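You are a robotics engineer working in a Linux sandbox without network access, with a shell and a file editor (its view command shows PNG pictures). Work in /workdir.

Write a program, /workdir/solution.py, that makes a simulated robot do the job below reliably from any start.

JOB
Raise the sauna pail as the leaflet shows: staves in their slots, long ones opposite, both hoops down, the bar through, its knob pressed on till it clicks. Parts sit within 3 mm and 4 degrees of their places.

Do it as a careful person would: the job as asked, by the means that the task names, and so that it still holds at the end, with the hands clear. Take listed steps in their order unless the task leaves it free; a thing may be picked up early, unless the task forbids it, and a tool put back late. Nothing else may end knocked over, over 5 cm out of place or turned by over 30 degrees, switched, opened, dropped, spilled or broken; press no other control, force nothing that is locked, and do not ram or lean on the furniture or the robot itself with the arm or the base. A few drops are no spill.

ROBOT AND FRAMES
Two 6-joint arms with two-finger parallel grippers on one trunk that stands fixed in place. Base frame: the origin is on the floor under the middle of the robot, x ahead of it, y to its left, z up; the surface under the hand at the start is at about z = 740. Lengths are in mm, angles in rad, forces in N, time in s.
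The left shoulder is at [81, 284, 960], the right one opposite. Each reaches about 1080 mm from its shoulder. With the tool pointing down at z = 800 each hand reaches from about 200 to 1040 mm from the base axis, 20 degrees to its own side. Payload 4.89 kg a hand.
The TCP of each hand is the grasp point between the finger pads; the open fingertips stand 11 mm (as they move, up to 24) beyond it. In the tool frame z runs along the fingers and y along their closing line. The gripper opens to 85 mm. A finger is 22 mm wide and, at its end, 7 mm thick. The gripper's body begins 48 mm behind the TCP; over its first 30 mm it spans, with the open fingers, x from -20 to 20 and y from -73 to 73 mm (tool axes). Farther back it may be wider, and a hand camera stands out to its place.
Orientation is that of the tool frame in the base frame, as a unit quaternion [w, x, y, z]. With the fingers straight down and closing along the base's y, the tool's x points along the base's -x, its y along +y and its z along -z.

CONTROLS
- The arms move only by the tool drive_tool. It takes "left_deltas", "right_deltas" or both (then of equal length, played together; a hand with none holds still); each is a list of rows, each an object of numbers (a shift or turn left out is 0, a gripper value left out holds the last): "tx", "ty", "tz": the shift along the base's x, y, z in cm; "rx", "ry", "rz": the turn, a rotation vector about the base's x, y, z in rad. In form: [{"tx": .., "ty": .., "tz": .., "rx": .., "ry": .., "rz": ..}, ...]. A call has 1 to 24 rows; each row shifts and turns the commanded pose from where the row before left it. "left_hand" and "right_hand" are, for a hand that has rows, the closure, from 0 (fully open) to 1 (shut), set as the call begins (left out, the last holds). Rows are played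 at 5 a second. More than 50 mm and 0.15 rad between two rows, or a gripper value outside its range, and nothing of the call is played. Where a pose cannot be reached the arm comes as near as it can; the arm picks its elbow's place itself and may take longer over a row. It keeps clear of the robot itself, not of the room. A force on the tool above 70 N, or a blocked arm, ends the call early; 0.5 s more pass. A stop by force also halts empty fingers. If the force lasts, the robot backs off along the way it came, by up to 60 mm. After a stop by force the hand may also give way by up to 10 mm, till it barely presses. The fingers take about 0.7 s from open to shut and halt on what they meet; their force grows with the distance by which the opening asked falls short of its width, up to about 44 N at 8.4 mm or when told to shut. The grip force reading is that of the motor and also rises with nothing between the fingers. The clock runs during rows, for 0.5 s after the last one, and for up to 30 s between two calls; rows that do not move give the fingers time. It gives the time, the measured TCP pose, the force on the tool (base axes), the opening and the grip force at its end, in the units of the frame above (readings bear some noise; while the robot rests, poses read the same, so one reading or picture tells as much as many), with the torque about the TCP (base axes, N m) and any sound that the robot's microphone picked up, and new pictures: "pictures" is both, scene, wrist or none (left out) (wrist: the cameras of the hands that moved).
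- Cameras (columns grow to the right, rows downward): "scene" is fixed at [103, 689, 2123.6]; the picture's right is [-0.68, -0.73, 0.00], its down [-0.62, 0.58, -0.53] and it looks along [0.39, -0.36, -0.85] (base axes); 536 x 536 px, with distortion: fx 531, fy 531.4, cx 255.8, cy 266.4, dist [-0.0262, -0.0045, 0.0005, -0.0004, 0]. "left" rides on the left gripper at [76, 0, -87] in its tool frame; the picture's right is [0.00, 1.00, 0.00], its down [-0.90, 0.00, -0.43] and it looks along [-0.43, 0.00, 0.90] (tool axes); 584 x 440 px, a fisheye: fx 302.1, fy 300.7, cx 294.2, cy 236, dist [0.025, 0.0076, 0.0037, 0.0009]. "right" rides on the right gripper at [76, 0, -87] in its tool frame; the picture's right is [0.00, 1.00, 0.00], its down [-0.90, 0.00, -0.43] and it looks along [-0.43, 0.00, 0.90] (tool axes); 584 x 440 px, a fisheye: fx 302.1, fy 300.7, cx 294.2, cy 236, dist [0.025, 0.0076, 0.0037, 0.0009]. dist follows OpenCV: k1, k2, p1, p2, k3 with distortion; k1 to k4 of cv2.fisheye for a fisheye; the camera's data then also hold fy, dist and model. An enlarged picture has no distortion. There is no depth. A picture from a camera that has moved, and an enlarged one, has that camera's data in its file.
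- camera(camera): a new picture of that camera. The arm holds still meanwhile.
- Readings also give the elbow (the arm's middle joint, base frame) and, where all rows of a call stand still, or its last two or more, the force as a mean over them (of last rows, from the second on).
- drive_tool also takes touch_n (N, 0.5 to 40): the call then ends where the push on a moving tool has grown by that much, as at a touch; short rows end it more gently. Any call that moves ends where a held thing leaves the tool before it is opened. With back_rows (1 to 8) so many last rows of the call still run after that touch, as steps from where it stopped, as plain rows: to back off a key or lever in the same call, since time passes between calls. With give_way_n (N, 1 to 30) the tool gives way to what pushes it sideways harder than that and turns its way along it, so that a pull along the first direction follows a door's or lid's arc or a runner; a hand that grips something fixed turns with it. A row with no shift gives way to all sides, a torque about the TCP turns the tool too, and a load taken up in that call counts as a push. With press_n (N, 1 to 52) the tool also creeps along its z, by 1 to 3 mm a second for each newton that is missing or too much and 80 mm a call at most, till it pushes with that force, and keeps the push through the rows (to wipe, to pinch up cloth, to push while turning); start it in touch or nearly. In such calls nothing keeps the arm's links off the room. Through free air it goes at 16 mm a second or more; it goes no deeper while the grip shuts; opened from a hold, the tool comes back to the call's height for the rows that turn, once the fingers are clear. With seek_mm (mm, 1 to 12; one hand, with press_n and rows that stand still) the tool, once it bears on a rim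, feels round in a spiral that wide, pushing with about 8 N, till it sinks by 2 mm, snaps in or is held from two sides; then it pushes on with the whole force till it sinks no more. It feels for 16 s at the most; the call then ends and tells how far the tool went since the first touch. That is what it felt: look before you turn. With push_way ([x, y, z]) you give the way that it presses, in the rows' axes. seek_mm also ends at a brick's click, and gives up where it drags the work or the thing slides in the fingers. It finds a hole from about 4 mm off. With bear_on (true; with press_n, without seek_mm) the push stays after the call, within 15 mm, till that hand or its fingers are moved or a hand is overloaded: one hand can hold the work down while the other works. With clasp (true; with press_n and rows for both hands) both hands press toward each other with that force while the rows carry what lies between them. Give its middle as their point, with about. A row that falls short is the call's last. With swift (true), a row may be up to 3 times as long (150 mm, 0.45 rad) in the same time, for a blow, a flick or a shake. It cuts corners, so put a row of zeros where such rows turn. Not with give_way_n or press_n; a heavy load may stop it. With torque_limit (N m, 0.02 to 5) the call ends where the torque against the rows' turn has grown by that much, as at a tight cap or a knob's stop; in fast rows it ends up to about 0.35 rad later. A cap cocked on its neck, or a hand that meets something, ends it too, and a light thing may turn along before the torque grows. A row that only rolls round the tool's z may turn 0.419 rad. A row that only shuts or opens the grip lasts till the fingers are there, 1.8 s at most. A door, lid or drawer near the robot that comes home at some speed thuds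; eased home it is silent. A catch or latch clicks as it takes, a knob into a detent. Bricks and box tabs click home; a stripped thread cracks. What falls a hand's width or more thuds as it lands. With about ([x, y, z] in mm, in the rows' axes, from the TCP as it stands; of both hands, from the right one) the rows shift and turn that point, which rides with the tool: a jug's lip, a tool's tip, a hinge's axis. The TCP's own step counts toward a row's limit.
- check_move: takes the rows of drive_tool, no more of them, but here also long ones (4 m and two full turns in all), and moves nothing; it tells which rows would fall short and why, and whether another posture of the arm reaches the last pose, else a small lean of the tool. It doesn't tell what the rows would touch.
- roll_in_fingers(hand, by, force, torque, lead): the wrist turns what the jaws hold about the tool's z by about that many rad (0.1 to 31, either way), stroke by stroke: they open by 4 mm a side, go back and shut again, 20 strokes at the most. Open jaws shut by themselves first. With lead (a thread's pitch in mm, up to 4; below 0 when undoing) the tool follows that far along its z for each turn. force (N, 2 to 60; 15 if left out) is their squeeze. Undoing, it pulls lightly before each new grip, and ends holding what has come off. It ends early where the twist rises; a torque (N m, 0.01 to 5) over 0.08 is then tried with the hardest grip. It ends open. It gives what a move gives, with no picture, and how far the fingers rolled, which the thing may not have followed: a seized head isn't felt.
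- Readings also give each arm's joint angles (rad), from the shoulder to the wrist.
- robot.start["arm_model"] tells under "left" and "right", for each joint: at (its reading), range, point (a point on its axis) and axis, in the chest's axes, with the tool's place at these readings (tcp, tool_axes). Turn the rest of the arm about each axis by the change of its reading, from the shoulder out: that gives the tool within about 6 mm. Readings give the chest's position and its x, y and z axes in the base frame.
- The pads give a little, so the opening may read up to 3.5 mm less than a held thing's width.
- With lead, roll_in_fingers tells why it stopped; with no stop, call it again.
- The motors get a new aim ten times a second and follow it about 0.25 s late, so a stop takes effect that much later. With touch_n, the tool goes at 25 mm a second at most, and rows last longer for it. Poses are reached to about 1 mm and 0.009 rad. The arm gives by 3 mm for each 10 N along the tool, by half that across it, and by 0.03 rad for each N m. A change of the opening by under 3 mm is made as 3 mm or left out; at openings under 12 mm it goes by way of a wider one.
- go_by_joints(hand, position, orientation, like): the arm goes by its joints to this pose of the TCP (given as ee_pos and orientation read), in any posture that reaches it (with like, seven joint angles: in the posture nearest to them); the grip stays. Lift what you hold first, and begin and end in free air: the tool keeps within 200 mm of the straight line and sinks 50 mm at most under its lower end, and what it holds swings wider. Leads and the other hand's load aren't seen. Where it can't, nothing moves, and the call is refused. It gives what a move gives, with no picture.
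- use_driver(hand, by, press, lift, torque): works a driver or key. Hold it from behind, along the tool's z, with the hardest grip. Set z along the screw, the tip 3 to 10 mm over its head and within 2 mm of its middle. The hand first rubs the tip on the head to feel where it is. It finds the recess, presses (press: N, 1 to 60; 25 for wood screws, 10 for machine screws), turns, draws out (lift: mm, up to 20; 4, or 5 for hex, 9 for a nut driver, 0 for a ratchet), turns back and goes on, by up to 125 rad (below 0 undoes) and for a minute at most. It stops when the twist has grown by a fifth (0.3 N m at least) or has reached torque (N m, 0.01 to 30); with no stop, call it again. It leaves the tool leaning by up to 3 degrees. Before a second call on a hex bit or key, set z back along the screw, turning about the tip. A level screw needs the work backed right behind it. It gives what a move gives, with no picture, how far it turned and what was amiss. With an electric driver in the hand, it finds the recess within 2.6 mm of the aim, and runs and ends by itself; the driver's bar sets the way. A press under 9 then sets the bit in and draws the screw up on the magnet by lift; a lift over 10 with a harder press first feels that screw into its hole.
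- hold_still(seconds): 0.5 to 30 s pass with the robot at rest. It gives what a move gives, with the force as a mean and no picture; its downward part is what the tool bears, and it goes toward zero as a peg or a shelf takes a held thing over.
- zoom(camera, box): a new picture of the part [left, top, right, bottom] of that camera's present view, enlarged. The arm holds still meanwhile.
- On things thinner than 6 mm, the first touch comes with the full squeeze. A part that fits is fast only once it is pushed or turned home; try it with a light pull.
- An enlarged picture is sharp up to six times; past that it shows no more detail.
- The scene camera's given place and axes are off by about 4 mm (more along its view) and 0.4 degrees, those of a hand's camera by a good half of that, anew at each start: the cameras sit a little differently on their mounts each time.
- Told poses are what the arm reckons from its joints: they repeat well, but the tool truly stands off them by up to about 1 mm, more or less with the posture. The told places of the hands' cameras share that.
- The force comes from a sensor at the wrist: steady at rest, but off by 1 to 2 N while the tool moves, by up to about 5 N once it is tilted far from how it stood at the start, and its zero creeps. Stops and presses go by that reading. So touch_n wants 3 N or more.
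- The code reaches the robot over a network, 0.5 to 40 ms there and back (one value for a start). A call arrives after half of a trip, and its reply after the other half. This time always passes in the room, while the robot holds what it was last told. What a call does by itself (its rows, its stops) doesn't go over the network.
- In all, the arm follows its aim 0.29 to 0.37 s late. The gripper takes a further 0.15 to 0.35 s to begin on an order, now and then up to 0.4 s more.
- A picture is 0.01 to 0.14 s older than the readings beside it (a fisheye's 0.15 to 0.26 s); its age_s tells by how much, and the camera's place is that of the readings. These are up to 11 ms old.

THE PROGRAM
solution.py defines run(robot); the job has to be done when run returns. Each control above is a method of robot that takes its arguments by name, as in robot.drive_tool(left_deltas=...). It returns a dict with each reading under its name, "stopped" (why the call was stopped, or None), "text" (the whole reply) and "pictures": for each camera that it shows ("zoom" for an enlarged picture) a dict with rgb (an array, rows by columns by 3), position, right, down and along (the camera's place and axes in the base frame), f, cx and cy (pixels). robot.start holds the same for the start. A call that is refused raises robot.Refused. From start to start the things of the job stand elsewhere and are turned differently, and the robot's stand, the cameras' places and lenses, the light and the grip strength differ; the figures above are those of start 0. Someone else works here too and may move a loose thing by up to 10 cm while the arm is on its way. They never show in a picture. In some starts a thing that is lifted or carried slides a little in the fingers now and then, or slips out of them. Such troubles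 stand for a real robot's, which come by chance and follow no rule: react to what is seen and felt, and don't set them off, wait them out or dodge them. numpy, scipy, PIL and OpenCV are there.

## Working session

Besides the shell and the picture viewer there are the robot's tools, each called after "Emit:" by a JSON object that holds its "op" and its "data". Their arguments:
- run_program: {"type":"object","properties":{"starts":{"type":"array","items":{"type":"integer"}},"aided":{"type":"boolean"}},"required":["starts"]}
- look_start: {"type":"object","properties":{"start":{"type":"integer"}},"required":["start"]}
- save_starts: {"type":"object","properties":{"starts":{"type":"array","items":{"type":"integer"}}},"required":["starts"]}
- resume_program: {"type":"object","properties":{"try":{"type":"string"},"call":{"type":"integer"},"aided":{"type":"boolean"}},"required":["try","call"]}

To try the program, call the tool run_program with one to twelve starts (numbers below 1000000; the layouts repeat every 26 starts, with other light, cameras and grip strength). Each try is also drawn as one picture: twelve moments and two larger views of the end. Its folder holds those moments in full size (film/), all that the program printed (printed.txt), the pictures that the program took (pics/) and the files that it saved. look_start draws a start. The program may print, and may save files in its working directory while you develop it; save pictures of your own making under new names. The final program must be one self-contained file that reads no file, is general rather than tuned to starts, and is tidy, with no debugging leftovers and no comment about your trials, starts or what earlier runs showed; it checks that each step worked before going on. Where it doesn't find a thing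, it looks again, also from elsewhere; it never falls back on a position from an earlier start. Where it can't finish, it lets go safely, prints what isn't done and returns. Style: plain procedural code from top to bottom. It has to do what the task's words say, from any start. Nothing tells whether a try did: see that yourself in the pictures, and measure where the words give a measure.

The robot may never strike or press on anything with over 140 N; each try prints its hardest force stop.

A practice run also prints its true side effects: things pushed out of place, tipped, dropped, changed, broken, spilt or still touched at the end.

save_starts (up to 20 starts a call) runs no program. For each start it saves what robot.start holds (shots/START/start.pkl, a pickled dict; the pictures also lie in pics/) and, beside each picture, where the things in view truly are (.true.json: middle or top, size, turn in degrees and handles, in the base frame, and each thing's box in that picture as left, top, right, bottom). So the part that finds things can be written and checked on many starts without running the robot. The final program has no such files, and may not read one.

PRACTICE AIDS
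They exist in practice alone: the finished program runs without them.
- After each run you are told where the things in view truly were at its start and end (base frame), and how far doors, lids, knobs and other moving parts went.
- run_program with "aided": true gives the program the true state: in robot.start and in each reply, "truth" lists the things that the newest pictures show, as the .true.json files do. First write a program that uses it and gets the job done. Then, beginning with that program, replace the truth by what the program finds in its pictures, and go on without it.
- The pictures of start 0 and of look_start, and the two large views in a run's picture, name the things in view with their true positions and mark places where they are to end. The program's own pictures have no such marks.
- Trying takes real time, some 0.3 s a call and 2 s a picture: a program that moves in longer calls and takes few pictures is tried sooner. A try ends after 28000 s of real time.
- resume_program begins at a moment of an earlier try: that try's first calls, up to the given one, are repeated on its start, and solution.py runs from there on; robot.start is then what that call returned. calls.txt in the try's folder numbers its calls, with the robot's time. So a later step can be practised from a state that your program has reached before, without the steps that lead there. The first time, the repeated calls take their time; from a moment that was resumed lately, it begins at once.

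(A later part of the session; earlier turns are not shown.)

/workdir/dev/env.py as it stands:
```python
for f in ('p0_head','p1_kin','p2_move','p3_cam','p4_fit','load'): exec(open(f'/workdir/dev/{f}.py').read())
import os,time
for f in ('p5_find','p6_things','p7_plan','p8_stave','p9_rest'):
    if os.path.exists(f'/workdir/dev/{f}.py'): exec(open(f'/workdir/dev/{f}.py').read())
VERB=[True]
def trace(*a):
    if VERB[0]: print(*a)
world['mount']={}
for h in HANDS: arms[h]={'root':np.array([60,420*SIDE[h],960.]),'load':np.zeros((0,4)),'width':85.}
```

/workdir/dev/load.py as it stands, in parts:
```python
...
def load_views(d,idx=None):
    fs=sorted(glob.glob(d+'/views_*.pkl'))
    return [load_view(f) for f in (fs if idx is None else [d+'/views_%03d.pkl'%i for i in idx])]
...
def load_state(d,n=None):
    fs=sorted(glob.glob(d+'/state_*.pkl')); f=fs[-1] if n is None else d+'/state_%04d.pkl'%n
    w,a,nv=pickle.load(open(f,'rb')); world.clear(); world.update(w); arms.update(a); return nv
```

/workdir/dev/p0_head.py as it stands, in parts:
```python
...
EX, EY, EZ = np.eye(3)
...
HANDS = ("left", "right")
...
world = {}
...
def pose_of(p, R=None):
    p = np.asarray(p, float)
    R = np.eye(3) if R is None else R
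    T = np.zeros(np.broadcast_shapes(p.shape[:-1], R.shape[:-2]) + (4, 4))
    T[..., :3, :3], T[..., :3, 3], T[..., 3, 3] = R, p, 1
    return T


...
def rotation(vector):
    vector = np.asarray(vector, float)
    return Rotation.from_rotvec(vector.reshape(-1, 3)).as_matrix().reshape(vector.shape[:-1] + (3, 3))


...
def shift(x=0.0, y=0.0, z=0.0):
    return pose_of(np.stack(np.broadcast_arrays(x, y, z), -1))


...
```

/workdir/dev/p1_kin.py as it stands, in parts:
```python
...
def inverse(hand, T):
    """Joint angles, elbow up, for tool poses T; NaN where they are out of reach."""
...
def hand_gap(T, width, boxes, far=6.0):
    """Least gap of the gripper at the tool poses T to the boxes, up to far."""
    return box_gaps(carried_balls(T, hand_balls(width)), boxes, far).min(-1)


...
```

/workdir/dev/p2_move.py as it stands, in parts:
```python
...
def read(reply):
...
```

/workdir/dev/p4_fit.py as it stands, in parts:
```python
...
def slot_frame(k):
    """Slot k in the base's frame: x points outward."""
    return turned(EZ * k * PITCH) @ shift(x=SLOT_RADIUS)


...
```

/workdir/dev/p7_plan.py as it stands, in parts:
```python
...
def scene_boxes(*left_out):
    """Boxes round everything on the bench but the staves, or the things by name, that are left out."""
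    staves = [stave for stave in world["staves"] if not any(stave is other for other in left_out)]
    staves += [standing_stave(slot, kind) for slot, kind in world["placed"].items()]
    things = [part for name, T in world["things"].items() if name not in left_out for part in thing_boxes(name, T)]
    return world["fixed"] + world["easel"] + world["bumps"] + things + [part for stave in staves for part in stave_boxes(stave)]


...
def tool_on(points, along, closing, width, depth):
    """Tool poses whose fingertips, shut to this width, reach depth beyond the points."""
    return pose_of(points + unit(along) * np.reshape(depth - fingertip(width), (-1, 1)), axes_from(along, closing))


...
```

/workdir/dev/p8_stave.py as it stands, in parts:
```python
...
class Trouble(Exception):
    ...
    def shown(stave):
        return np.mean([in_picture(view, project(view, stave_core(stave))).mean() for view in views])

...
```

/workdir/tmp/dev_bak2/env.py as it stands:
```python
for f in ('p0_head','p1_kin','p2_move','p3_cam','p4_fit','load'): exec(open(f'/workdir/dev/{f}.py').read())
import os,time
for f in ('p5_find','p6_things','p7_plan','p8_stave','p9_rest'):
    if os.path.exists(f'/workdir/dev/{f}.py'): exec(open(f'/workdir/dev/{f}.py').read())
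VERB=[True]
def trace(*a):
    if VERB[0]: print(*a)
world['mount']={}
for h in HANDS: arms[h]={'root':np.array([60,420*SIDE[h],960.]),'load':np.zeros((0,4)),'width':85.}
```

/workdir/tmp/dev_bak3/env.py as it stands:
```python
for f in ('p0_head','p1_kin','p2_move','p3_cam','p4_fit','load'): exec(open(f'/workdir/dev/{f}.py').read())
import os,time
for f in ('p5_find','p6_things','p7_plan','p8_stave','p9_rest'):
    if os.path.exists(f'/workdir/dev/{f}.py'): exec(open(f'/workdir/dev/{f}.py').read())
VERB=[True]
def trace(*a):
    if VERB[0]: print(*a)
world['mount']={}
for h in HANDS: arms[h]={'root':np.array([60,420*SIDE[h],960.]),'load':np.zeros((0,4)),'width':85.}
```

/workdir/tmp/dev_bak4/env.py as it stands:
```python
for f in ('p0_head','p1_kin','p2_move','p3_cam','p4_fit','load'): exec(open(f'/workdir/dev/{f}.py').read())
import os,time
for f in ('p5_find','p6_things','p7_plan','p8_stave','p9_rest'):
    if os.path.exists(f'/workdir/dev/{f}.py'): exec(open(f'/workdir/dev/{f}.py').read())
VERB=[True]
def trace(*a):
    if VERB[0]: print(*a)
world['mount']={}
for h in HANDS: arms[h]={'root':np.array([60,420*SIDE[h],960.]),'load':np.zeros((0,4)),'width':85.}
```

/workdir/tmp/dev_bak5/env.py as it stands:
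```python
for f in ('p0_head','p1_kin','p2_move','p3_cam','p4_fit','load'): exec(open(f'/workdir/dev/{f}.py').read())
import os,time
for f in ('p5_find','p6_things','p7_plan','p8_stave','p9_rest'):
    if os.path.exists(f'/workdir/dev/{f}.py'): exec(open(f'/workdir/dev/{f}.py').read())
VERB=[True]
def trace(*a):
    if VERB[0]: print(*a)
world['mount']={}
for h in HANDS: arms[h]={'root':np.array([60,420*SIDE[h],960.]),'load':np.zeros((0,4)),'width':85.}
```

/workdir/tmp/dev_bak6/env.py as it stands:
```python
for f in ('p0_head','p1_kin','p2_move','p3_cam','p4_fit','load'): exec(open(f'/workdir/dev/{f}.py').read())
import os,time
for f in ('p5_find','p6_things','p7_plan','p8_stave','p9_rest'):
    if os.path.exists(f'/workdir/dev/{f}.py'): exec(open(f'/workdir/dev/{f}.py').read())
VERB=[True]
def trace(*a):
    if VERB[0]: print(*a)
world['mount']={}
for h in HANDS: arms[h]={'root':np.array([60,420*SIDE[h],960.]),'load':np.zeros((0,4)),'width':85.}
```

```bash
cd /workdir; cat > tmp/reach3.py <<'E'
exec(open('/workdir/dev/env.py').read())
VERB[0]=False
load_state('/workdir/runs/024_start57',61)
world.update(staves=[],things={},bumps=[],fixed=[],easel=[])
world['base']=pose_of([760,-100,764.]); world['bases']={h:world['base'] for h in HANDS}; world['placed']={4:'long',12:'long'}
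boxes=scene_boxes(); slot=3
for side in(1,-1):
  for aside in (0,-3,-5,-7,-9):
    tilt=np.radians(np.array([-8,-4,0,4,8,12,16,26]))
    pts=np.stack([0*tilt-1.5,0*tilt+aside,0*tilt+109-16],-1)
    g=tool_on(pts,rotation(tilt[:,None]*EX)@-EZ,side*EX,11,13-8*np.abs(tilt))
    home=world['base']@slot_frame(slot)
    home,over,low,high,h2=[T@g for T in(home,home@shift(z=19),home@shift(15,0,20),home@shift(15,0,131),home@shift(12,0,100))]
    gaps=np.array([hand_gap(T,w,boxes) for T,w in((home,22),(shift(z=20)@home,22),(shift(z=50)@home,22),(low,11),(shift(z=30)@low,11))]).min(0)
    print(side,aside,gaps.round(1),[inverse(h,high)[:,2].round(2) for h in HANDS][1],[inverse(h,h2)[:,2].round(2) for h in HANDS][1])
E
python3 tmp/reach3.py; grep -h -A14 "=== slot 3 " runs/020_start49/log.txt runs/018_start26/log.txt runs/024_start60/log.txt | grep "meet\|seat\|not ready" | cut -c1-200
```

```text
1 0 [-12.2  -9.7  -5.5  -0.6   3.4   5.6   5.4   5.3] [0.74 0.66 0.56 0.44 0.26  nan  nan  nan] [0.83 0.75 0.66 0.56 0.44 0.26  nan  nan]
1 -3 [-11.   -7.3  -2.6   2.4   6.    6.    6.    6. ] [0.73 0.65 0.54 0.42 0.22  nan  nan  nan] [0.82 0.74 0.65 0.55 0.42 0.22  nan  nan]
1 -5 [-9.8 -5.5 -0.6  4.4  6.   6.   6.   6. ] [0.72 0.64 0.53 0.4  0.19  nan  nan  nan] [0.81 0.73 0.64 0.54 0.4  0.19  nan  nan]
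1 -7 [-8.4 -3.5  1.4  6.   6.   6.   6.   6. ] [0.72 0.63 0.52 0.39 0.16  nan  nan  nan] [0.8  0.72 0.63 0.52 0.39 0.15  nan  nan]
1 -9 [-6.9 -1.6  3.3  6.   6.   6.   6.   6. ] [0.71 0.62 0.51 0.37 0.11  nan  nan  nan] [0.79 0.71 0.62 0.51 0.37 0.11  nan  nan]
-1 0 [-12.2  -9.7  -5.5  -0.6   3.    5.2   5.4   5.3] [0.74 0.66 0.56 0.44 0.26  nan  nan  nan] [0.83 0.75 0.66 0.56 0.44 0.26  nan  nan]
-1 -3 [-11.   -7.3  -3.    0.2   3.    5.2   6.    6. ] [0.73 0.65 0.54 0.42 0.22  nan  nan  nan] [0.82 0.74 0.65 0.55 0.42 0.22  nan  nan]
-1 -5 [-9.8 -5.6 -3.   0.2  3.   5.3  6.   6. ] [0.72 0.64 0.53 0.4  0.19  nan  nan  nan] [0.81 0.73 0.64 0.54 0.4  0.19  nan  nan]
-1 -7 [-8.7 -5.6 -3.   0.2  3.   5.4  6.   6. ] [0.72 0.63 0.52 0.39 0.16  nan  nan  nan] [0.8  0.72 0.63 0.52 0.39 0.15  nan  nan]
-1 -9 [-8.7 -5.6 -3.   0.2  3.   5.6  6.   6. ] [0.71 0.62 0.51 0.37 0.11  nan  nan  nan] [0.79 0.71 0.62 0.51 0.37 0.11  nan  nan]
[ 294.9| 544|  63] meet left [769.85 129.26 914.01] [-0.33 -0.57 -0.75] [ 0.46  0.6  -0.66] grasp [ -1.5   -1.69 105.  ] [ 0.    0.14 -0.99] 11.0
[ 328.1| 582|  63]    seat 3 (0.0, 0.0) lag [0.67 0.38 0.  ] at [ 0.23 -0.02  0.49] force [-0.39  0.16  1.1 ] 10.4
[ 252.9| 503|  66] meet right [690.01 329.27 914.05] [ 0.08  0.76 -0.65] [ 0.33 -0.47 -0.82] grasp [ -1.5   -1.69 105.  ] [ 0.    0.14 -0.99] 11.0
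[ 286.9| 540|  68]    seat 3 (0, 0) lag [0. 0. 0.] at [ 0.06 -0.44  0.81] force [0.5 1.4 7.6] 10.4
[ 302.1| 575|  67] meet right [769.84 180.   914.05] [-0.02  0.68 -0.74] [ 0.15 -0.56 -0.81] grasp [ -1.5   -1.69 105.  ] [ 0.    0.14 -0.99] 11.0
```

```bash
cd /workdir; grep -n "TEXT" runs/024_start55/log.txt | cut -c1-330; sed -n 268,300p runs/024_start55/log.txt | cut -c1-230
```

```text
102:[ 405.6| 717|  79]    TEXT ['stopped in row 5 (right hand): the held thing left the tool; the commanded pose is now the measured one'] {'swift': True}
151:[ 606.5| 941|  93]    TEXT ['stopped in row 8 (left hand): the held thing left the tool; the commanded pose is now the measured one'] {'swift': True, 'right_hand': 0.6352941176470588}
198:[ 808.0|1180| 105]    TEXT ['stopped in row 4 (left hand): the held thing left the tool; the commanded pose is now the measured one'] {'swift': True}
247:[1018.2|1409| 117]    TEXT ['stopped in row 3 (right hand): the held thing left the tool; the commanded pose is now the measured one'] {}
253:[1051.5|1447| 123]    TEXT ['stopped in row 1 (right hand): the force on the tool passed its limit at 70 N (the readings are from after the stop); the commanded pose is now the measured one'] {'right_hand': 1.0}
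454:[1662.0|2319| 156]    TEXT ['heard: snap'] {}
[1123.8|1531| 131]       trim [-0.31 -0.19  0.  ] [-0.3 -0.2  0.7]
[1125.0|1533| 131]    touched right left 20.2 [0.  0.  2.3]
[1125.0|1533| 131]    seat 10 (0.0, 0.0) lag [-0.01 -1.18  0.  ] at [-0.97  0.35 16.15] force [-0.  -0.   2.3] 10.3
[1126.8|1536| 131]       trim [0.07 1.05 0.  ] [ 0.2 -0.4  1. ]
[1127.9|1537| 131]       trim [-0.03  0.15  0.  ] [ 0.3 -0.3  1.3]
[1129.0|1538| 131]    touched right left 20.4 [-0.2 -0.4  2.1]
[1129.0|1538| 131]    seat 10 (-2.0, 0.0) lag [0.06 0.84 0.  ] at [-2.2   0.3  16.37] force [0.42 0.14 2.1 ] 10.3
[1130.8|1541| 131]       trim [ 0.81 -0.31  0.  ] [-0.3 -0.8  0.9]
[1131.9|1542| 131]       trim [ 0.9  -0.09  0.  ] [-0.2 -0.7  1. ]
[1133.0|1543| 131]       trim [-0.3   0.41  0.  ] [-0.2 -0.4  1.4]
[1134.2|1545| 131]    touched right left 20.5 [ 0.5 -0.3  1.4]
[1134.2|1545| 131]    seat 10 (2.0, -0.0) lag [ 1.37 -0.33  0.  ] at [ 1.82  0.43 16.45] force [-0.14  0.57  1.4 ] 10.3
[1136.0|1548| 131]       trim [0.44 0.22 0.  ] [ 0.5 -0.9  1. ]
[1137.2|1550| 131]    touched right left 20.1 [ 0.1 -0.5  1.8]
[1137.2|1550| 131]    seat 10 (-0.0, -2.0) lag [0. 0. 0.] at [-0.19 -2.15 16.08] force [0.28 0.42 1.8 ] 10.3
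[1139.0|1553| 131]       trim [0.1  0.21 0.  ] [-0.6 -0.5  0.8]
[1140.1|1555| 131]    touched right left 20.2 [-0.2 -0.5  1.4]
[1140.1|1555| 131]    seat 10 (0.0, 2.0) lag [0. 0. 0.] at [ 0.44  1.93 16.16] force [0.5  0.21 1.4 ] 10.3
[1144.1|1562| 131] TROUBLE a stave didn't go into its slot
[1159.9|1583| 132] base views 211 0.78 [-0.03 -0.2   0.74] deg 0.11 [0.5  0.52 0.52 0.54 0.73 0.78 0.75 0.53 0.52 0.52 0.5 ]
[1167.8|1597| 136] look left [651.05  -9.92] views 215 left 2 []
[1175.7|1606| 136] held right right views 218 short 0.71 [-0.12 -3.47 -0.8 ] [-2.4   0.21 -0.03] w 10.3 [1.06 0.5  0.52 0.42]
[1183.7|1615| 136]       trim [-0.34 -0.92  0.  ] [ 0.1 -1.2  0.5]
[1184.8|1616| 136]       trim [-0.34 -0.82  0.  ] [-0.3 -1.2  0.5]
[1185.8|1618| 136]       trim [-0.14  0.48  0.  ] [-0.3 -0.9  0.9]
[1187.5|1623| 136]    seat 10 (0.0, 0.0) lag [-0.55 -1.39  0.  ] at [-0.55  0.22  0.32] force [ 0.71 -0.28  6.9 ] 10.3
[1192.7|1633| 136]    stands 10 views 220 0.8 [0.19 0.77 0.39]
[1192.7|1633| 136] === slot 9 short calls 763
[1199.8|1642| 137] look right [ 717.64 -351.48] views 222 left 2 [('s', 718.0, -352.0, 747.0, 0.82)]
[1199.8|1642| 137] pick right short [ 717.67 -351.53  746.58] 2.6 (np.float64(8.0), array([0., 0.]), np.float64(3.5)) 55.0
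[1204.5|1647| 137]    check view 225 0.87 [-0.16  0.11  0.13]
[1210.7|1652| 137]    shut 33.4 [-0.2 -0.4  1.4]
[1213.3|1655| 137] meet right [720.47 279.68 913.99] [ 0.62  0.5  -0.6 ] [-0.04 -0.75 -0.66] grasp [ -1.5   0.  104. ] [ 0.  0. -1.] 11.0
```

```bash
cd /workdir; sed -n 100,185p runs/024_start56/log.txt | grep -v "trim" | cut -c1-210
```

```text
[ 396.6| 723|  67] held right right views 85 long 0.61 [ 0.04 -1.82 -0.78] [ 0.14  0.15 -0.01] w 10.3 [4.82 0.48 0.56 0.43]
[ 405.4| 732|  67]    touched right left 26.7 [0.6 0.6 0.9]
[ 405.4| 732|  67]    seat 4 (0.0, 0.0) lag [0. 0. 0.] at [ 1.32 -0.03 22.7 ] force [ 0.6 -0.6  0.9] 10.3
[ 408.1| 735|  67]    touched right left 26.6 [0.6 0.6 1.6]
[ 408.1| 735|  67]    seat 4 (0.0, 2.0) lag [0. 0. 0.] at [ 0.03  0.2  22.65] force [ 0.6 -0.6  1.6] 10.3
[ 410.8| 738|  67]    touched right left 26.5 [ 0.4 -0.2  0.1]
[ 410.8| 738|  67]    seat 4 (-0.0, -2.0) lag [0. 0. 0.] at [-1.3 -0.5 22.4] force [-0.2 -0.4  0.1] 10.3
[ 413.5| 741|  67]    touched right left 26.5 [0.8 0.2 1.5]
[ 413.5| 741|  67]    seat 4 (-2.0, 0.0) lag [0. 0. 0.] at [-1.71 -0.44 22.5 ] force [ 0.2 -0.8  1.5] 10.3
[ 416.3| 744|  67]    touched right left 26.6 [0.7 0.  0.9]
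[ 416.3| 744|  67]    seat 4 (2.0, 0.0) lag [0. 0. 0.] at [ 0.01 -0.68 22.6 ] force [-0.  -0.7  0.9] 10.3
[ 420.1| 749|  67] TROUBLE a stave didn't go into its slot
[ 434.8| 769|  68] base views 87 0.88 [0.02 0.14 0.18] deg 0.03 [0.57 0.59 0.58 0.6  0.74 0.88 0.74 0.61 0.53 0.58 0.58]
[ 441.4| 783|  72] look left [709.82 133.61] views 91 left 14 [('s', 578.0, 214.0, 747.0, 0.83), ('s', 816.0, 231.0, 769.0, 0.82), ('s', 784.0, -59.0, 761.0, 0.77), ('s', 853.0, 125.0, 749.0, 0.73), ('s', 816.0
[ 450.8| 796|  72] held right right views 94 long 0.62 [-0.23  2.3   1.18] [ 0.84 -0.04  0.  ] w 10.3 [4.88 0.51 0.52 0.56]
[ 460.9| 809|  72]    touched right left 14.2 [ 0.5  3.8 -0.9]
[ 460.9| 809|  72]       push 0 12.0 10.1 [ 3.8 -0.5 -0.9]
[ 463.0| 811|  72]    touched right left 14.2 [ 1.1  4.  -1.3]
[ 463.0| 811|  72]       push 0.02 12.0 10.3 [ 4.  -1.1 -1.3]
[ 465.1| 814|  72]    touched right left 13.7 [ 0.6  4.  -1.2]
[ 465.1| 814|  72]       push -0.04 12.0 9.8 [ 4.  -0.6 -1.2]
[ 467.1| 816|  72]    touched right left 14.1 [ 0.5  3.3 -0.7]
[ 467.1| 816|  72]       push 0.02 18.0 10.2 [ 3.3 -0.5 -0.7]
[ 469.5| 819|  72]    touched right left 14.8 [0.9 3.7 0. ]
[ 469.5| 819|  72]    seat 4 (0.0, 0.0) lag [ 1.09 -5.96  0.  ] at [ 2.79 -0.86  9.75] force [ 3.7 -0.9  0. ] 11.3
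[ 474.5| 825|  72] TROUBLE a stave didn't go into its slot
[ 490.1| 847|  73] base views 96 0.91 [-0.59 -0.76  0.41] deg 0.84 [0.58 0.59 0.59 0.59 0.69 0.91 0.91 0.64 0.52 0.6  0.57]
[ 496.5| 861|  77] look left [709.82 133.61] views 100 left 14 [('s', 579.0, 214.0, 747.0, 0.84), ('s', 853.0, 125.0, 748.0, 0.83), ('s', 816.0, 231.0, 769.0, 0.82), ('s', 817.0, 306.0, 769.0, 0.87), ('s', 785.
[ 505.2| 872|  77] held right right views 103 long 0.6 [ 1.4   2.08 -0.04] [ 0.68 -0.45  0.  ] w 10.3 [4.93 0.48 0.51 0.58]
[ 511.9| 879|  77]    touched right left 4.7 [0.4 0.2 0.8]
[ 514.7| 883|  77] TROUBLE a stave didn't go into its slot
[ 530.2| 902|  77] base views 105 0.86 [-0.33 -0.99  0.39] deg 0.03 [0.56 0.56 0.54 0.59 0.8  0.86 0.7  0.59 0.5  0.56 0.55]
[ 536.6| 916|  81] look left [708.59 133.6 ] views 109 left 14 [('s', 578.0, 214.0, 747.0, 0.85), ('s', 816.0, 231.0, 769.0, 0.83), ('s', 784.0, -59.0, 761.0, 0.75), ('s', 853.0, 125.0, 749.0, 0.7), ('s', 815.0
[ 545.1| 926|  81] held right right views 112 long 0.65 [-0.85  0.49 -0.68] [ 0.06  0.24 -0.02] w 10.3 [5.   0.54 0.51 0.61]
[ 554.4| 937|  81]    touched right left 13.3 [ 1.   4.4 -0.2]
[ 554.4| 937|  81]       push 0 12.0 9.1 [ 4.38 -1.07 -0.2 ]
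[ 556.5| 940|  81]    touched right left 12.9 [0.8 2.2 0.4]
[ 556.5| 940|  81]       push 0.02 12.0 9.1 [ 2.19 -0.83  0.4 ]
[ 558.5| 942|  81]    touched right left 12.9 [0.7 1.9 0.2]
[ 558.5| 942|  81]       push -0.04 12.0 9.0 [ 1.89 -0.73  0.2 ]
[ 560.5| 945|  81]    touched right left 12.9 [1.2 2.2 0. ]
[ 560.5| 945|  81]       push 0.02 18.0 9.0 [ 2.18 -1.23  0.  ]
[ 562.7| 948|  81]    touched right left 14.1 [0.5 1.3 0.8]
[ 562.7| 948|  81]    seat 4 (0.0, 0.0) lag [0. 0. 0.] at [10.93 -1.37  9.01] force [ 1.29 -0.52  0.8 ] 10.8
[ 568.0| 956|  81] TROUBLE a stave didn't go into its slot
[ 583.5| 978|  82] base views 114 0.93 [-0.71 -0.77  0.27] deg 0.94 [0.59 0.59 0.6  0.57 0.66 0.93 0.93 0.63 0.53 0.6  0.57]
[ 589.9| 991|  85] look left [708.59 133.6 ] views 118 left 14 [('s', 578.0, 214.0, 747.0, 0.84), ('s', 853.0, 125.0, 748.0, 0.84), ('s', 816.0, 305.0, 772.0, 0.78), ('s', 816.0, 231.0, 769.0, 0.84), ('s', 784.
[ 597.9|1001|  85] held right right views 121 long 0.64 [ 1.39 -0.27 -2.69] [ 0.61 -0.78  0.  ] w 10.3 [5.02 0.55 0.54 0.58]
[ 610.2|1015|  85]    touched right left 10.2 [ 0.9 -0.1 -2.3]
[ 610.2|1015|  85]       push 0 12.0 6.1 [-0.13 -0.9  -2.3 ]
[ 612.1|1017|  85]       push 0.02 12.0 4.8 [-1.2   0.24 10.6 ]
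[ 614.1|1020|  85]    touched right left 17.3 [1.5 0.1 1. ]
[ 614.1|1020|  85]       push -0.04 12.0 4.8 [ 0.05 -1.5   1.  ]
[ 616.1|1022|  85]    touched right left 8.8 [ 1.4 -0.4  0.5]
[ 616.1|1022|  85]       push 0.02 18.0 4.7 [-0.44 -1.39  0.5 ]
[ 618.0|1025|  85]    seat 4 (0.0, 0.0) lag [0.72 4.31 0.  ] at [ 0.87 -0.5   4.61] force [-0.62 -0.28 17.  ] 10.3
[ 623.4|1032|  85] TROUBLE a stave didn't go into its slot
[ 638.5|1053|  86] base views 123 0.93 [-0.69 -0.06  0.25] deg -0.75 [0.58 0.6  0.52 0.63 0.93 0.93 0.74 0.61 0.61 0.6  0.58]
[ 645.0|1067|  89] look left [707.21 133.57] views 127 left 14 [('s', 853.0, 125.0, 748.0, 0.82), ('s', 579.0, 213.0, 747.0, 0.84), ('s', 817.0, 306.0, 769.0, 0.86), ('s', 816.0, 230.0, 769.0, 0.81), ('s', 785.
[ 653.6|1079|  90] held right right views 130 long 0.73 [-0.72 -1.12 -3.14] [-0.41  0.32  0.  ] w 10.3 [5.18 0.56 0.56 0.55]
[ 665.1|1093|  90]    touched right left 5.9 [ 0.6 -0.1  0.9]
[ 665.1|1093|  90]       push 0 12.0 1.6 [-0.11 -0.6   0.9 ]
[ 667.0|1096|  90]       push 0.02 12.0 1.6 [-1.58  1.13 10.5 ]
[ 668.8|1099|  90]    seat 4 (0.0, 0.0) lag [1.9  1.93 0.  ] at [ 1.31 -1.01  1.49] force [-0.27  1.71 18.2 ] 10.3
[ 674.1|1110|  90]    stands 4 views 132 0.81 [-0.04  0.57 -1.54]
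[ 674.1|1110|  90] === slot 12 long calls 430
[ 681.6|1120|  93] look right [784.63 -58.88] views 134 left 14 [('s', 785.0, -58.0, 761.0, 0.75), ('s', 813.0, -86.0, 762.0, 0.72)]
[ 681.6|1120|  93] pick right short [784.54 -58.5  760.9 ] 6.0 (np.float64(78.0), array([-12.,   6.]), np.float64(-6.0)) 23.0
[ 688.4|1126|  93]    check view 137 0.85 [0.2  0.22 0.21]
[ 693.7|1130|  93]    shut 13.7 [ 0.3 -0.3  0.3]
[ 696.2|1134|  93] park right [ 768.59 -276.23  806.62] [ 0.16 -0.28 -0.95] [-0.5   0.87  0.  ]
[ 702.9|1141|  93]    touched right left 4.4 [0.2 0.2 1. ]
```

```bash
cd /workdir; sed -n 240,267p runs/024_start55/log.txt | cut -c1-230; echo; sed -n 330,342p runs/024_start61/log.txt | cut -c1-230; grep "thing knob" runs/024_start61/log.txt | head -3 | cut -c1-200
```

```text
[ 988.7|1376| 114]    seat 11 (0.0, 0.0) lag [1.38 0.45 0.  ] at [-0.09  0.12 -0.65] force [ 1.08 -0.53  6.1 ] 10.3
[ 993.9|1386| 115]    stands 11 views 184 0.84 [0.06 0.34 0.12]
[ 993.9|1386| 115] === slot 10 short calls 629
[1001.7|1395| 116] look right [ 882.01 -182.14] views 186 left 3 [('s', 882.0, -183.0, 747.0, 0.87)]
[1001.7|1395| 117] pick right short [ 882.   -182.69  747.18] 1.0 (np.float64(58.0), array([0., 0.]), np.float64(5.0)) 55.0
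[1009.5|1401| 117]    check view 189 0.91 [-0.   -0.05  0.09]
[1015.8|1406| 117]    shut 33.4 [-0.2 -0.5  1.1]
[1018.2|1409| 117]    TEXT ['stopped in row 3 (right hand): the held thing left the tool; the commanded pose is now the measured one'] {}
[1018.2|1409| 117] TROUBLE the part didn't stay in the fingers
[1028.5|1423| 120] look right [ 878.3 -173.6] views 190 left 3 [('s', 857.0, -190.0, 751.0, 0.61), ('s', 710.0, -350.0, 752.0, 0.55)]
[1038.4|1436| 123] look right [ 882.   -182.69] views 193 left 3 [('s', 856.0, -190.0, 747.0, 0.83), ('s', 711.0, -349.0, 754.0, 0.52)]
[1038.4|1436| 123] pick right short [ 710.64 -349.42  753.79] 3.0 (np.float64(58.0), array([ 0., -6.]), np.float64(3.5)) 55.0
[1045.9|1443| 123]    check view 196 0.4 [-1.24 -0.81 -0.82]
[1051.5|1447| 123]    TEXT ['stopped in row 1 (right hand): the force on the tool passed its limit at 70 N (the readings are from after the stop); the commanded pose is now the measured one'] {'right_hand': 1.0}
[1051.5|1447| 123]    shut 0.0 [-1.2  0.1  1.1]
[1051.5|1447| 123] TROUBLE the part didn't stay in the fingers
[1065.5|1463| 126] look right [ 700.1 -340. ] views 197 left 3 [('s', 717.0, -351.0, 747.0, 0.78), ('s', 856.0, -190.0, 748.0, 0.62)]
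[1073.7|1475| 128] look right [ 710.64 -349.42] views 200 left 3 [('s', 718.0, -351.0, 747.0, 0.79), ('s', 856.0, -190.0, 747.0, 0.68)]
[1082.1|1488| 130] look left [604.95 424.91] views 203 left 3 [('s', 605.0, 425.0, 748.0, 0.82)]
[1082.1|1488| 130] pick left short [605.2  424.63 747.74] 1.9 (np.float64(8.0), array([0., 0.]), np.float64(6.1)) 55.0
[1086.8|1492| 130]    check view 206 0.91 [ 0.06  0.41 -0.  ]
[1093.0|1496| 130]    shut 34.6 [-0.2  0.6  0.4]
[1095.6|1499| 130] meet left [720.47 279.68 913.99] [-0.26 -0.74 -0.62] [ 0.16  0.61 -0.78] grasp [ -1.5   0.  104. ] [ 0.  0. -1.] 11.0
[1099.6|1505| 130] held left right views 207 short 0.74 [ 0.92 -0.06  1.05] [-0.52 -0.01  0.33] w 34.6 [0.77 0.56 0.56 0.52]
[1104.7|1510| 130]    taken 10.3 [-2.5  0.9  0.5] [ 0.5 -1.7  0.2]
[1113.6|1521| 130] held right right views 209 short 0.73 [-0.47 -0.14 -1.08] [-0.46  1.01  0.  ] w 10.3 [0.94 0.59 0.5  0.46]
[1121.7|1529| 131]       trim [-0.61 -1.09  0.  ] [-0.8 -1.1  0.9]
[1122.8|1530| 131]       trim [ 0.59 -0.39  0.  ] [-0.4 -0.5  0.8]

[1303.7|1826| 148]       guide -68.5 [-0.18  0.03  0.51  0.73 -0.11  0.5 ] [ 0.5  1.  -1. ]
[1306.0|1833| 148]       push 32.0 left 0.0 [ 0.2  1.1 -0.8]
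[1310.0|1840| 148]    tip views 264 0.77 [  0.93 -16.84   0.79] moved in hand [ 0.12  0.06  0.04 -0.09  0.06  0.41]
[1310.0|1840| 148]    ear 1 0.85 [ 0.15 -0.5  -0.05]
[1312.8|1842| 148] === bar calls 859
[1322.4|1852| 149]    bar views 266 0.72 head [ -0.71  90.3  152.08] tip [  0.49 -97.7  152.41]
[1322.4|1852| 149]    ear 1 0.77 [ 0.52 -0.66 -0.84]
[1322.4|1852| 149] === knob calls 866
[1330.6|1859| 150] thing knob 0.95 (array([ 903.08, -247.26,  741.66]), array([0.01, 0.  , 1.  ])) [0.95 0.53 0.52 0.51] 269
[1330.6|1859| 150] TROUBLE a part can't be taken where it is
[1332.8|1861| 150] === knob calls 874
[1338.4|1867| 151] thing knob 0.95 (array([ 903.23, -246.82,  741.25]), array([ 0., -0.,  1.])) [0.95 0.66 0.53 0.52] 272
[1338.4|1867| 151] TROUBLE a part can't be taken where it is
[  69.4| 338|  53] thing knob 0.58 (array([ 905.35, -249.77,  742.97]), array([-0.1 ,  0.12,  0.99])) [0.58 0.57 0.56 0.54] 13
[1024.8|1472| 135] thing knob 0.85 (array([ 902.76, -246.32,  741.91]), array([ 0.02, -0.03,  1.  ])) [0.85 0.7  0.64 0.62] 191
[1330.6|1859| 150] thing knob 0.95 (array([ 903.08, -247.26,  741.66]), array([0.01, 0.  , 1.  ])) [0.95 0.53 0.52 0.51] 269
```

```bash
cd /workdir; python3 - <<'E'
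exec(open('/workdir/dev/env.py').read())
a=load_views('/workdir/runs/024_start61',[269,270,271]); b=load_views('/workdir/runs/024_start55',[193,194,195,196,197,209,210,218,219])
ims=[cv2.resize(shown(v),(330,330)) for v in a+b]
cv2.imwrite('tmp/a.png',np.vstack([np.hstack(ims[i:i+4]) for i in (0,4,8)]))
E
```

```text
(no output)
```

View /workdir/tmp/a.png

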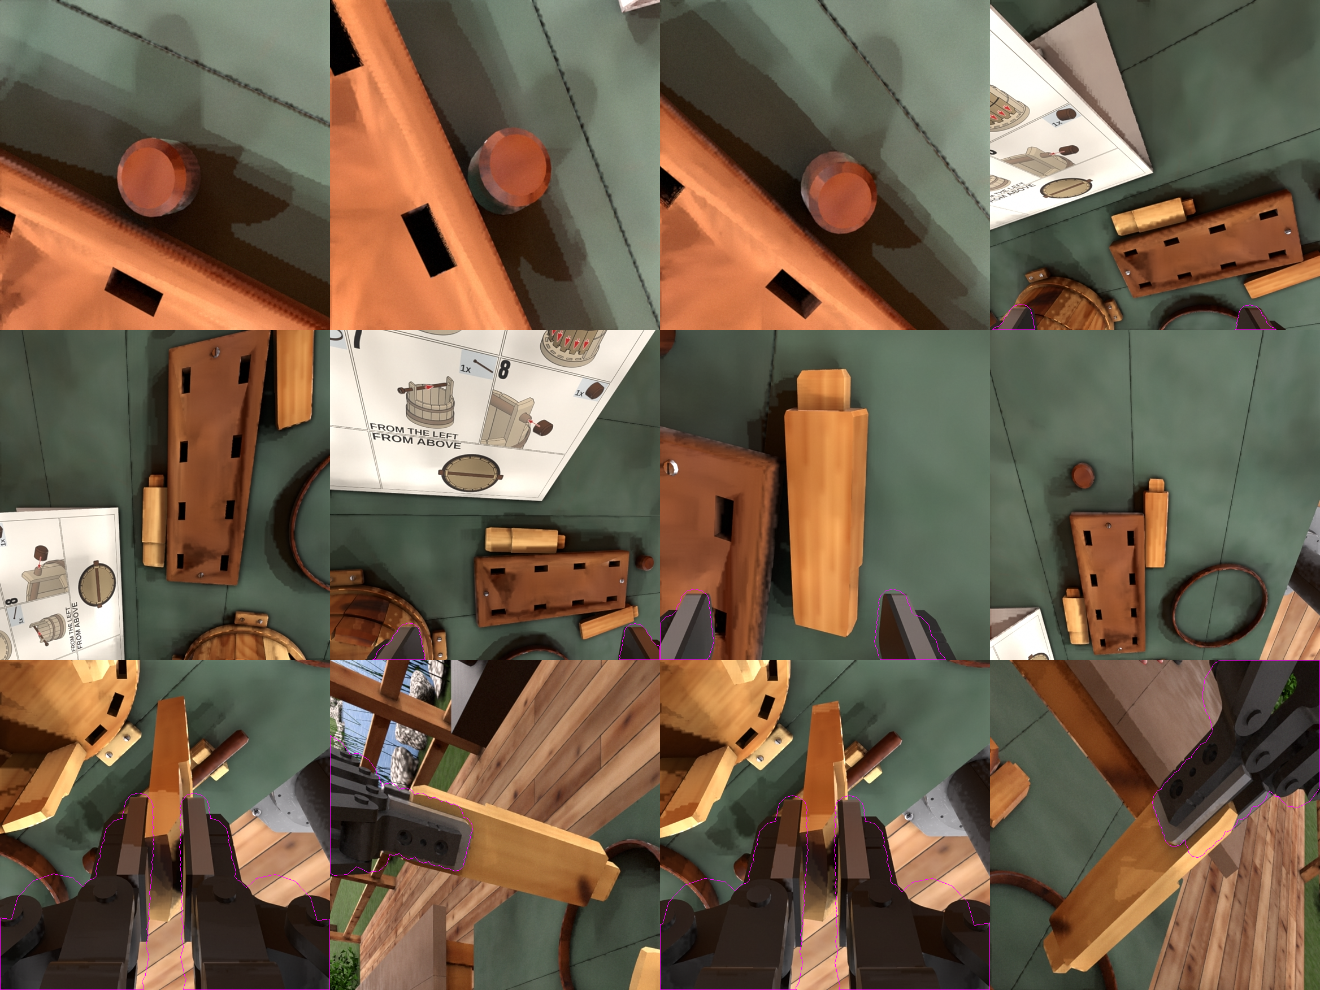

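```bash
cd /workdir; echo 57; sed -n 108,134p runs/024_start57/log.txt | cut -c1-250; echo 58; sed -n 52,84p runs/024_start58/log.txt | cut -c1-250;  echo 53; sed -n 404,416p runs/024_start53/log.txt | cut -c1-250
```

```text
57
[ 443.8| 751|  77] held right right views 91 short 0.75 [-0.05 -0.72 -0.18] [-0.21  0.66 -0.01] w 10.5 [1.55 0.57 0.61 0.43]
[ 451.8| 760|  77]       trim [ 0.27 -0.37  0.  ] [-0.7 -0.6 -0.4]
[ 453.5| 762|  77]    seat 14 (0.0, 0.0) lag [0. 0. 0.] at [ 0.04 -0.17 -0.44] force [ 0.21 -0.64  1.3 ] 10.5
[ 458.4| 769|  77]    stands 14 views 93 0.84 [0.01 0.07 0.27]
[ 458.4| 769|  77] === slot 15 short calls 285
[ 468.9| 780|  79] look left [849.62  15.67] views 95 left 11 [('s', 850.0, 15.0, 756.0, 0.77), ('s', 863.0, 46.0, 748.0, 0.83)]
[ 468.9| 780|  79] drag left [848.66  16.41 792.81] [ 0.  0. -1.] [ 32.5  -56.29   0.  ] -0.2
[ 478.2| 787|  79] TROUBLE the stave wasn't felt where it was seen
[ 489.0| 801|  82] look left [849.81  15.38] views 98 left 11 [('s', 867.0, 50.0, 748.0, 0.75), ('s', 851.0, 18.0, 754.0, 0.63)]
[ 489.0| 801|  82] pick left short [850.7   18.05 754.08] 2.3 (np.float64(18.0), array([ 0., -6.]), np.float64(6.1)) 55.0
[ 496.6| 807|  82]    check view 101 0.52 [-0.21 -1.26 -0.95]
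[ 501.0| 810|  82]    touched left left 1.0 [-0.2 -0.4  1.8]
[ 503.7| 812|  82]    shut 17.2 [-0.7  3.6 15.1]
[ 503.7| 812|  82] TROUBLE the part didn't stay in the fingers
[ 520.1| 828|  84] look right [868.4  -8.1] views 102 left 11 [('s', 873.0, 54.0, 747.0, 0.84), ('s', 854.0, 17.0, 750.0, 0.82)]
[ 533.8| 844|  87] look left [850.7   18.05] views 105 left 11 [('s', 872.0, 55.0, 748.0, 0.82), ('s', 853.0, 17.0, 752.0, 0.84)]
[ 533.8| 844|  87] drag left [852.05  18.68 787.11] [ 0.  0. -1.] [ 45.96 -45.96   0.  ] 2.5
[ 544.6| 852|  87] TROUBLE the stave wasn't felt where it was seen
[ 577.4| 899|  90] easel 0.79 [232.   -12.   -24.03] -0.13917310096006544
[ 577.4| 926| 116] survey 11 views 108 [('s', 706.0, -401.0, 747.0, 0.83), ('s', 990.0, -374.0, 748.0, 0.83), ('s', 847.0, -246.0, 765.0, 0.83), ('s', 503.0, -451.0, 746.0, 0.82), ('s', 912.0, -340.0, 747.0, 0.81), ('s', 715.0, 531.0, 748.0, 0.81), (
[ 577.4| 928| 118] thing bar 0.75 (array([534.86, 100.85, 759.4 ]), array([-0., -1.,  0.])) [0.75 0.57 0.5  0.32] 108
[ 577.4| 929| 119] thing knob 0.84 (array([ 725.95, -500.67,  740.17]), array([-0.  , -0.01,  1.  ])) [0.84 0.74 0.62 0.62] 108
[ 577.4| 929| 120] thing wide 0.75 (array([578.74, 287.73, 740.06]), array([ 0., -0.,  1.])) [0.75 0.41 0.  ] 108
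[ 577.4| 930| 120] thing narrow 0.76 (array([ 604.87, -224.47,  739.17]), array([-0., -0.,  1.])) [0.76 0.51 0.  ] 108
[ 614.5| 957| 122] look left [853.01  17.47] views 132 left 11 [('s', 873.0, 55.0, 747.0, 0.78), ('s', 853.0, 17.0, 747.0, 0.77)]
[ 614.5| 957| 123] drag left [852.26  18.43 779.45] [ 0.  0. -1.] [ 32.5  -56.29   0.  ] 3.5
[ 626.0| 966| 123]    touched left left 5.7 [ 0.3 -1.4  0.9]
58
[ 175.9| 437|  55]       trim [-0.37  0.07  0.  ] [-0.3  0.3 -1. ]
[ 177.6| 439|  55]    seat 12 (0.0, 0.0) lag [0.19 0.77 0.  ] at [ 0.52  0.79 -0.71] force [-1.2 -0.1  2.2] 10.4
[ 182.2| 445|  55]    stands 12 views 49 0.87 [-0.17  0.61 -1.21]
[ 182.2| 445|  55] === slot 4 long calls 116
[ 188.5| 454|  57] look left [669.62  15.24] views 51 left 13 [('s', 671.0, 14.0, 748.0, 0.66)]
[ 188.5| 454|  57] pick left short [670.59  14.04 748.47] 13.1 (np.float64(28.0), array([  0., -25.]), np.float64(6.1)) 46.0
[ 193.8| 459|  57]    check view 54 0.67 [ 0.17 -0.33 -0.21]
[ 197.6| 461|  57]    touched left left 14.5 [0.2 0.  2.4]
[ 197.6| 461|  57] TROUBLE the fingers met something on their way down
[ 206.8| 480|  62] look left [670.59  14.04] views 55 left 13 [('s', 838.0, -37.0, 748.0, 0.85), ('s', 670.0, 15.0, 747.0, 0.78), ('s', 867.0, 83.0, 757.0, 0.7)]
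[ 206.8| 481|  62] pick left short [669.53  15.35 746.9 ] 6.9 (np.float64(8.0), array([-25.,   0.]), np.float64(-3.5)) 46.0
[ 215.7| 488|  62]    check view 58 0.74 [ 0.05 -0.34  0.15]
[ 220.9| 491|  62]    shut 31.7 [0.6 0.5 2.8]
[ 223.5| 494|  62] park left [750.18 120.6  793.86] [ 0.   -0.42 -0.91] [ 0. -1.  0.]
[ 229.8| 500|  63]    touched left left 4.9 [-0.2  0.8  1.1]
[ 238.8| 512|  65] look left [866.77  82.51] views 59 left 12 [('s', 867.0, 83.0, 756.0, 0.85), ('s', 838.0, -37.0, 748.0, 0.81), ('s', 878.0, 199.0, 747.0, 0.79), ('l', 916.0, 158.0, 746.0, 0.77)]
[ 238.8| 512|  65] pick left short [866.93  82.61 756.3 ] 2.5 (np.float64(58.0), array([12., -6.]), np.float64(9.0)) 46.0
[ 247.9| 519|  66]    check view 62 0.87 [-0.07  0.24  0.29]
[ 251.7| 521|  66]    touched left left 13.7 [1.  0.1 0.4]
[ 251.7| 521|  66] TROUBLE the fingers met something on their way down
[ 265.6| 537|  69] look left [866.93  82.61] views 63 left 13 [('s', 878.0, 199.0, 747.0, 0.77), ('s', 751.0, 70.0, 770.0, 0.85), ('s', 867.0, 83.0, 757.0, 0.83), ('s', 838.0, -38.0, 748.0, 0.86), ('l', 915.0, 158.0, 749.0, 0.66)]
[ 265.6| 537|  69] drag left [915.97 159.99 789.66] [ 0.  0. -1.] [ 21.21 -21.21   0.  ] -1.3
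[ 278.1| 545|  69] TROUBLE the stave wasn't felt where it was seen
[ 310.3| 593|  72] easel 0.79 [204.    -4.   -23.86] 0.0
[ 310.3| 628| 106] survey 15 views 66 [('s', 572.0, 281.0, 748.0, 0.88), ('s', 843.0, -263.0, 746.0, 0.85), ('s', 554.0, -590.0, 745.0, 0.85), ('s', 711.0, -659.0, 745.0, 0.82), ('s', 694.0, 269.0, 748.0, 0.82), ('s', 751.0, -371.0, 768.0, 0.81), ('s
[ 310.3| 631| 108] thing bar 0.66 (array([534.86, -49.85, 760.56]), array([ 0.  , -1.  ,  0.01])) [0.66 0.59 0.46 0.39] 66
[ 310.3| 632| 109] thing knob 0.87 (array([ 818.16, -632.15,  739.29]), array([ 0.  , -0.01,  1.  ])) [0.87 0.74 0.68 0.66] 66
[ 310.3| 633| 109] thing wide 0.78 (array([573.38,  85.89, 740.93]), array([-0., -0.,  1.])) [0.78 0.44 0.  ] 66
[ 310.3| 633| 110] thing narrow 0.77 (array([ 591.07, -418.86,  737.54]), array([0.  , 0.01, 1.  ])) [0.77 0.52 0.  ] 66
[ 347.0| 662| 114] look left [915.26 158.17] views 90 left 14 [('s', 878.0, 199.0, 747.0, 0.82), ('s', 866.0, 83.0, 757.0, 0.85), ('s', 928.0, 191.0, 749.0, 0.74)]
[ 377.9| 707| 117] easel 0.77 [202.     4.   -23.86] 0.0
[ 377.9| 751| 151] survey 15 views 93 [('s', 843.0, -263.0, 746.0, 0.88), ('s', 571.0, 282.0, 747.0, 0.85), ('s', 954.0, -502.0, 745.0, 0.84), ('s', 751.0, -371.0, 768.0, 0.83), ('s', 693.0, 269.0, 748.0, 0.82), ('s', 838.0, -37.0, 747.0, 0.82), ('s'
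[ 377.9| 753| 153] thing bar 0.75 (array([534.54, -49.89, 759.99]), array([ 0.  , -1.  ,  0.01])) [0.75 0.66 0.51 0.44] 93
53
[1658.3|2155| 150]    touched left left 4.0 [-0.7 -0.1 -0.5]
[1659.5|2156| 150]    TEXT ['left hand out of reach, approached as far as the arm can: row 3 (row 3: joint 3 at its end (1 is at the shoulder); short by 4.0 mm and 0.0 rad)'] {'press_n': 8.0, 'push_way': [0, 0, -1]}
[1659.5|2156| 150]    dragged [1025.2  189.5  778.9] [-3.  -0.4  8.3]
[1667.4|2165| 152] look left [1021.16  188.63] views 297 left 1 [('s', 1033.0, 186.0, 749.0, 0.75)]
[1667.4|2165| 152] drag left [1020.13  187.89  783.21] [ 0.56 -0.   -0.83] [30.  0.  0.] 2.6
[1677.1|2172| 152] TROUBLE the stave wasn't felt where it was seen
[1687.2|2185| 155] look left [1033.04  186.48] views 300 left 1 [('s', 1035.0, 186.0, 749.0, 0.77)]
[1687.2|2185| 155] drag left [1021.84  187.55  783.06] [ 0.56 -0.   -0.83] [-21.21  21.21   0.  ] 2.7
[1697.5|2192| 155]    touched left left 2.3 [-2.8 -0.2 -0.4]
[1699.3|2194| 155]    dragged [1004.6  206.2  779.2] [-1.  -4.1  6.7]
[1707.2|2203| 157] look left [1034.75  186.14] views 303 left 1 [('s', 1018.0, 202.0, 750.0, 0.79)]
[1707.2|2203| 157] pick left short [1018.2   202.    749.72] 5.3 (np.float64(38.0), array([ 0., 12.]), np.float64(3.5)) 55.0
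[1714.9|2209| 157]    check view 306 0.9 [-0.21  0.58 -0.06]
```

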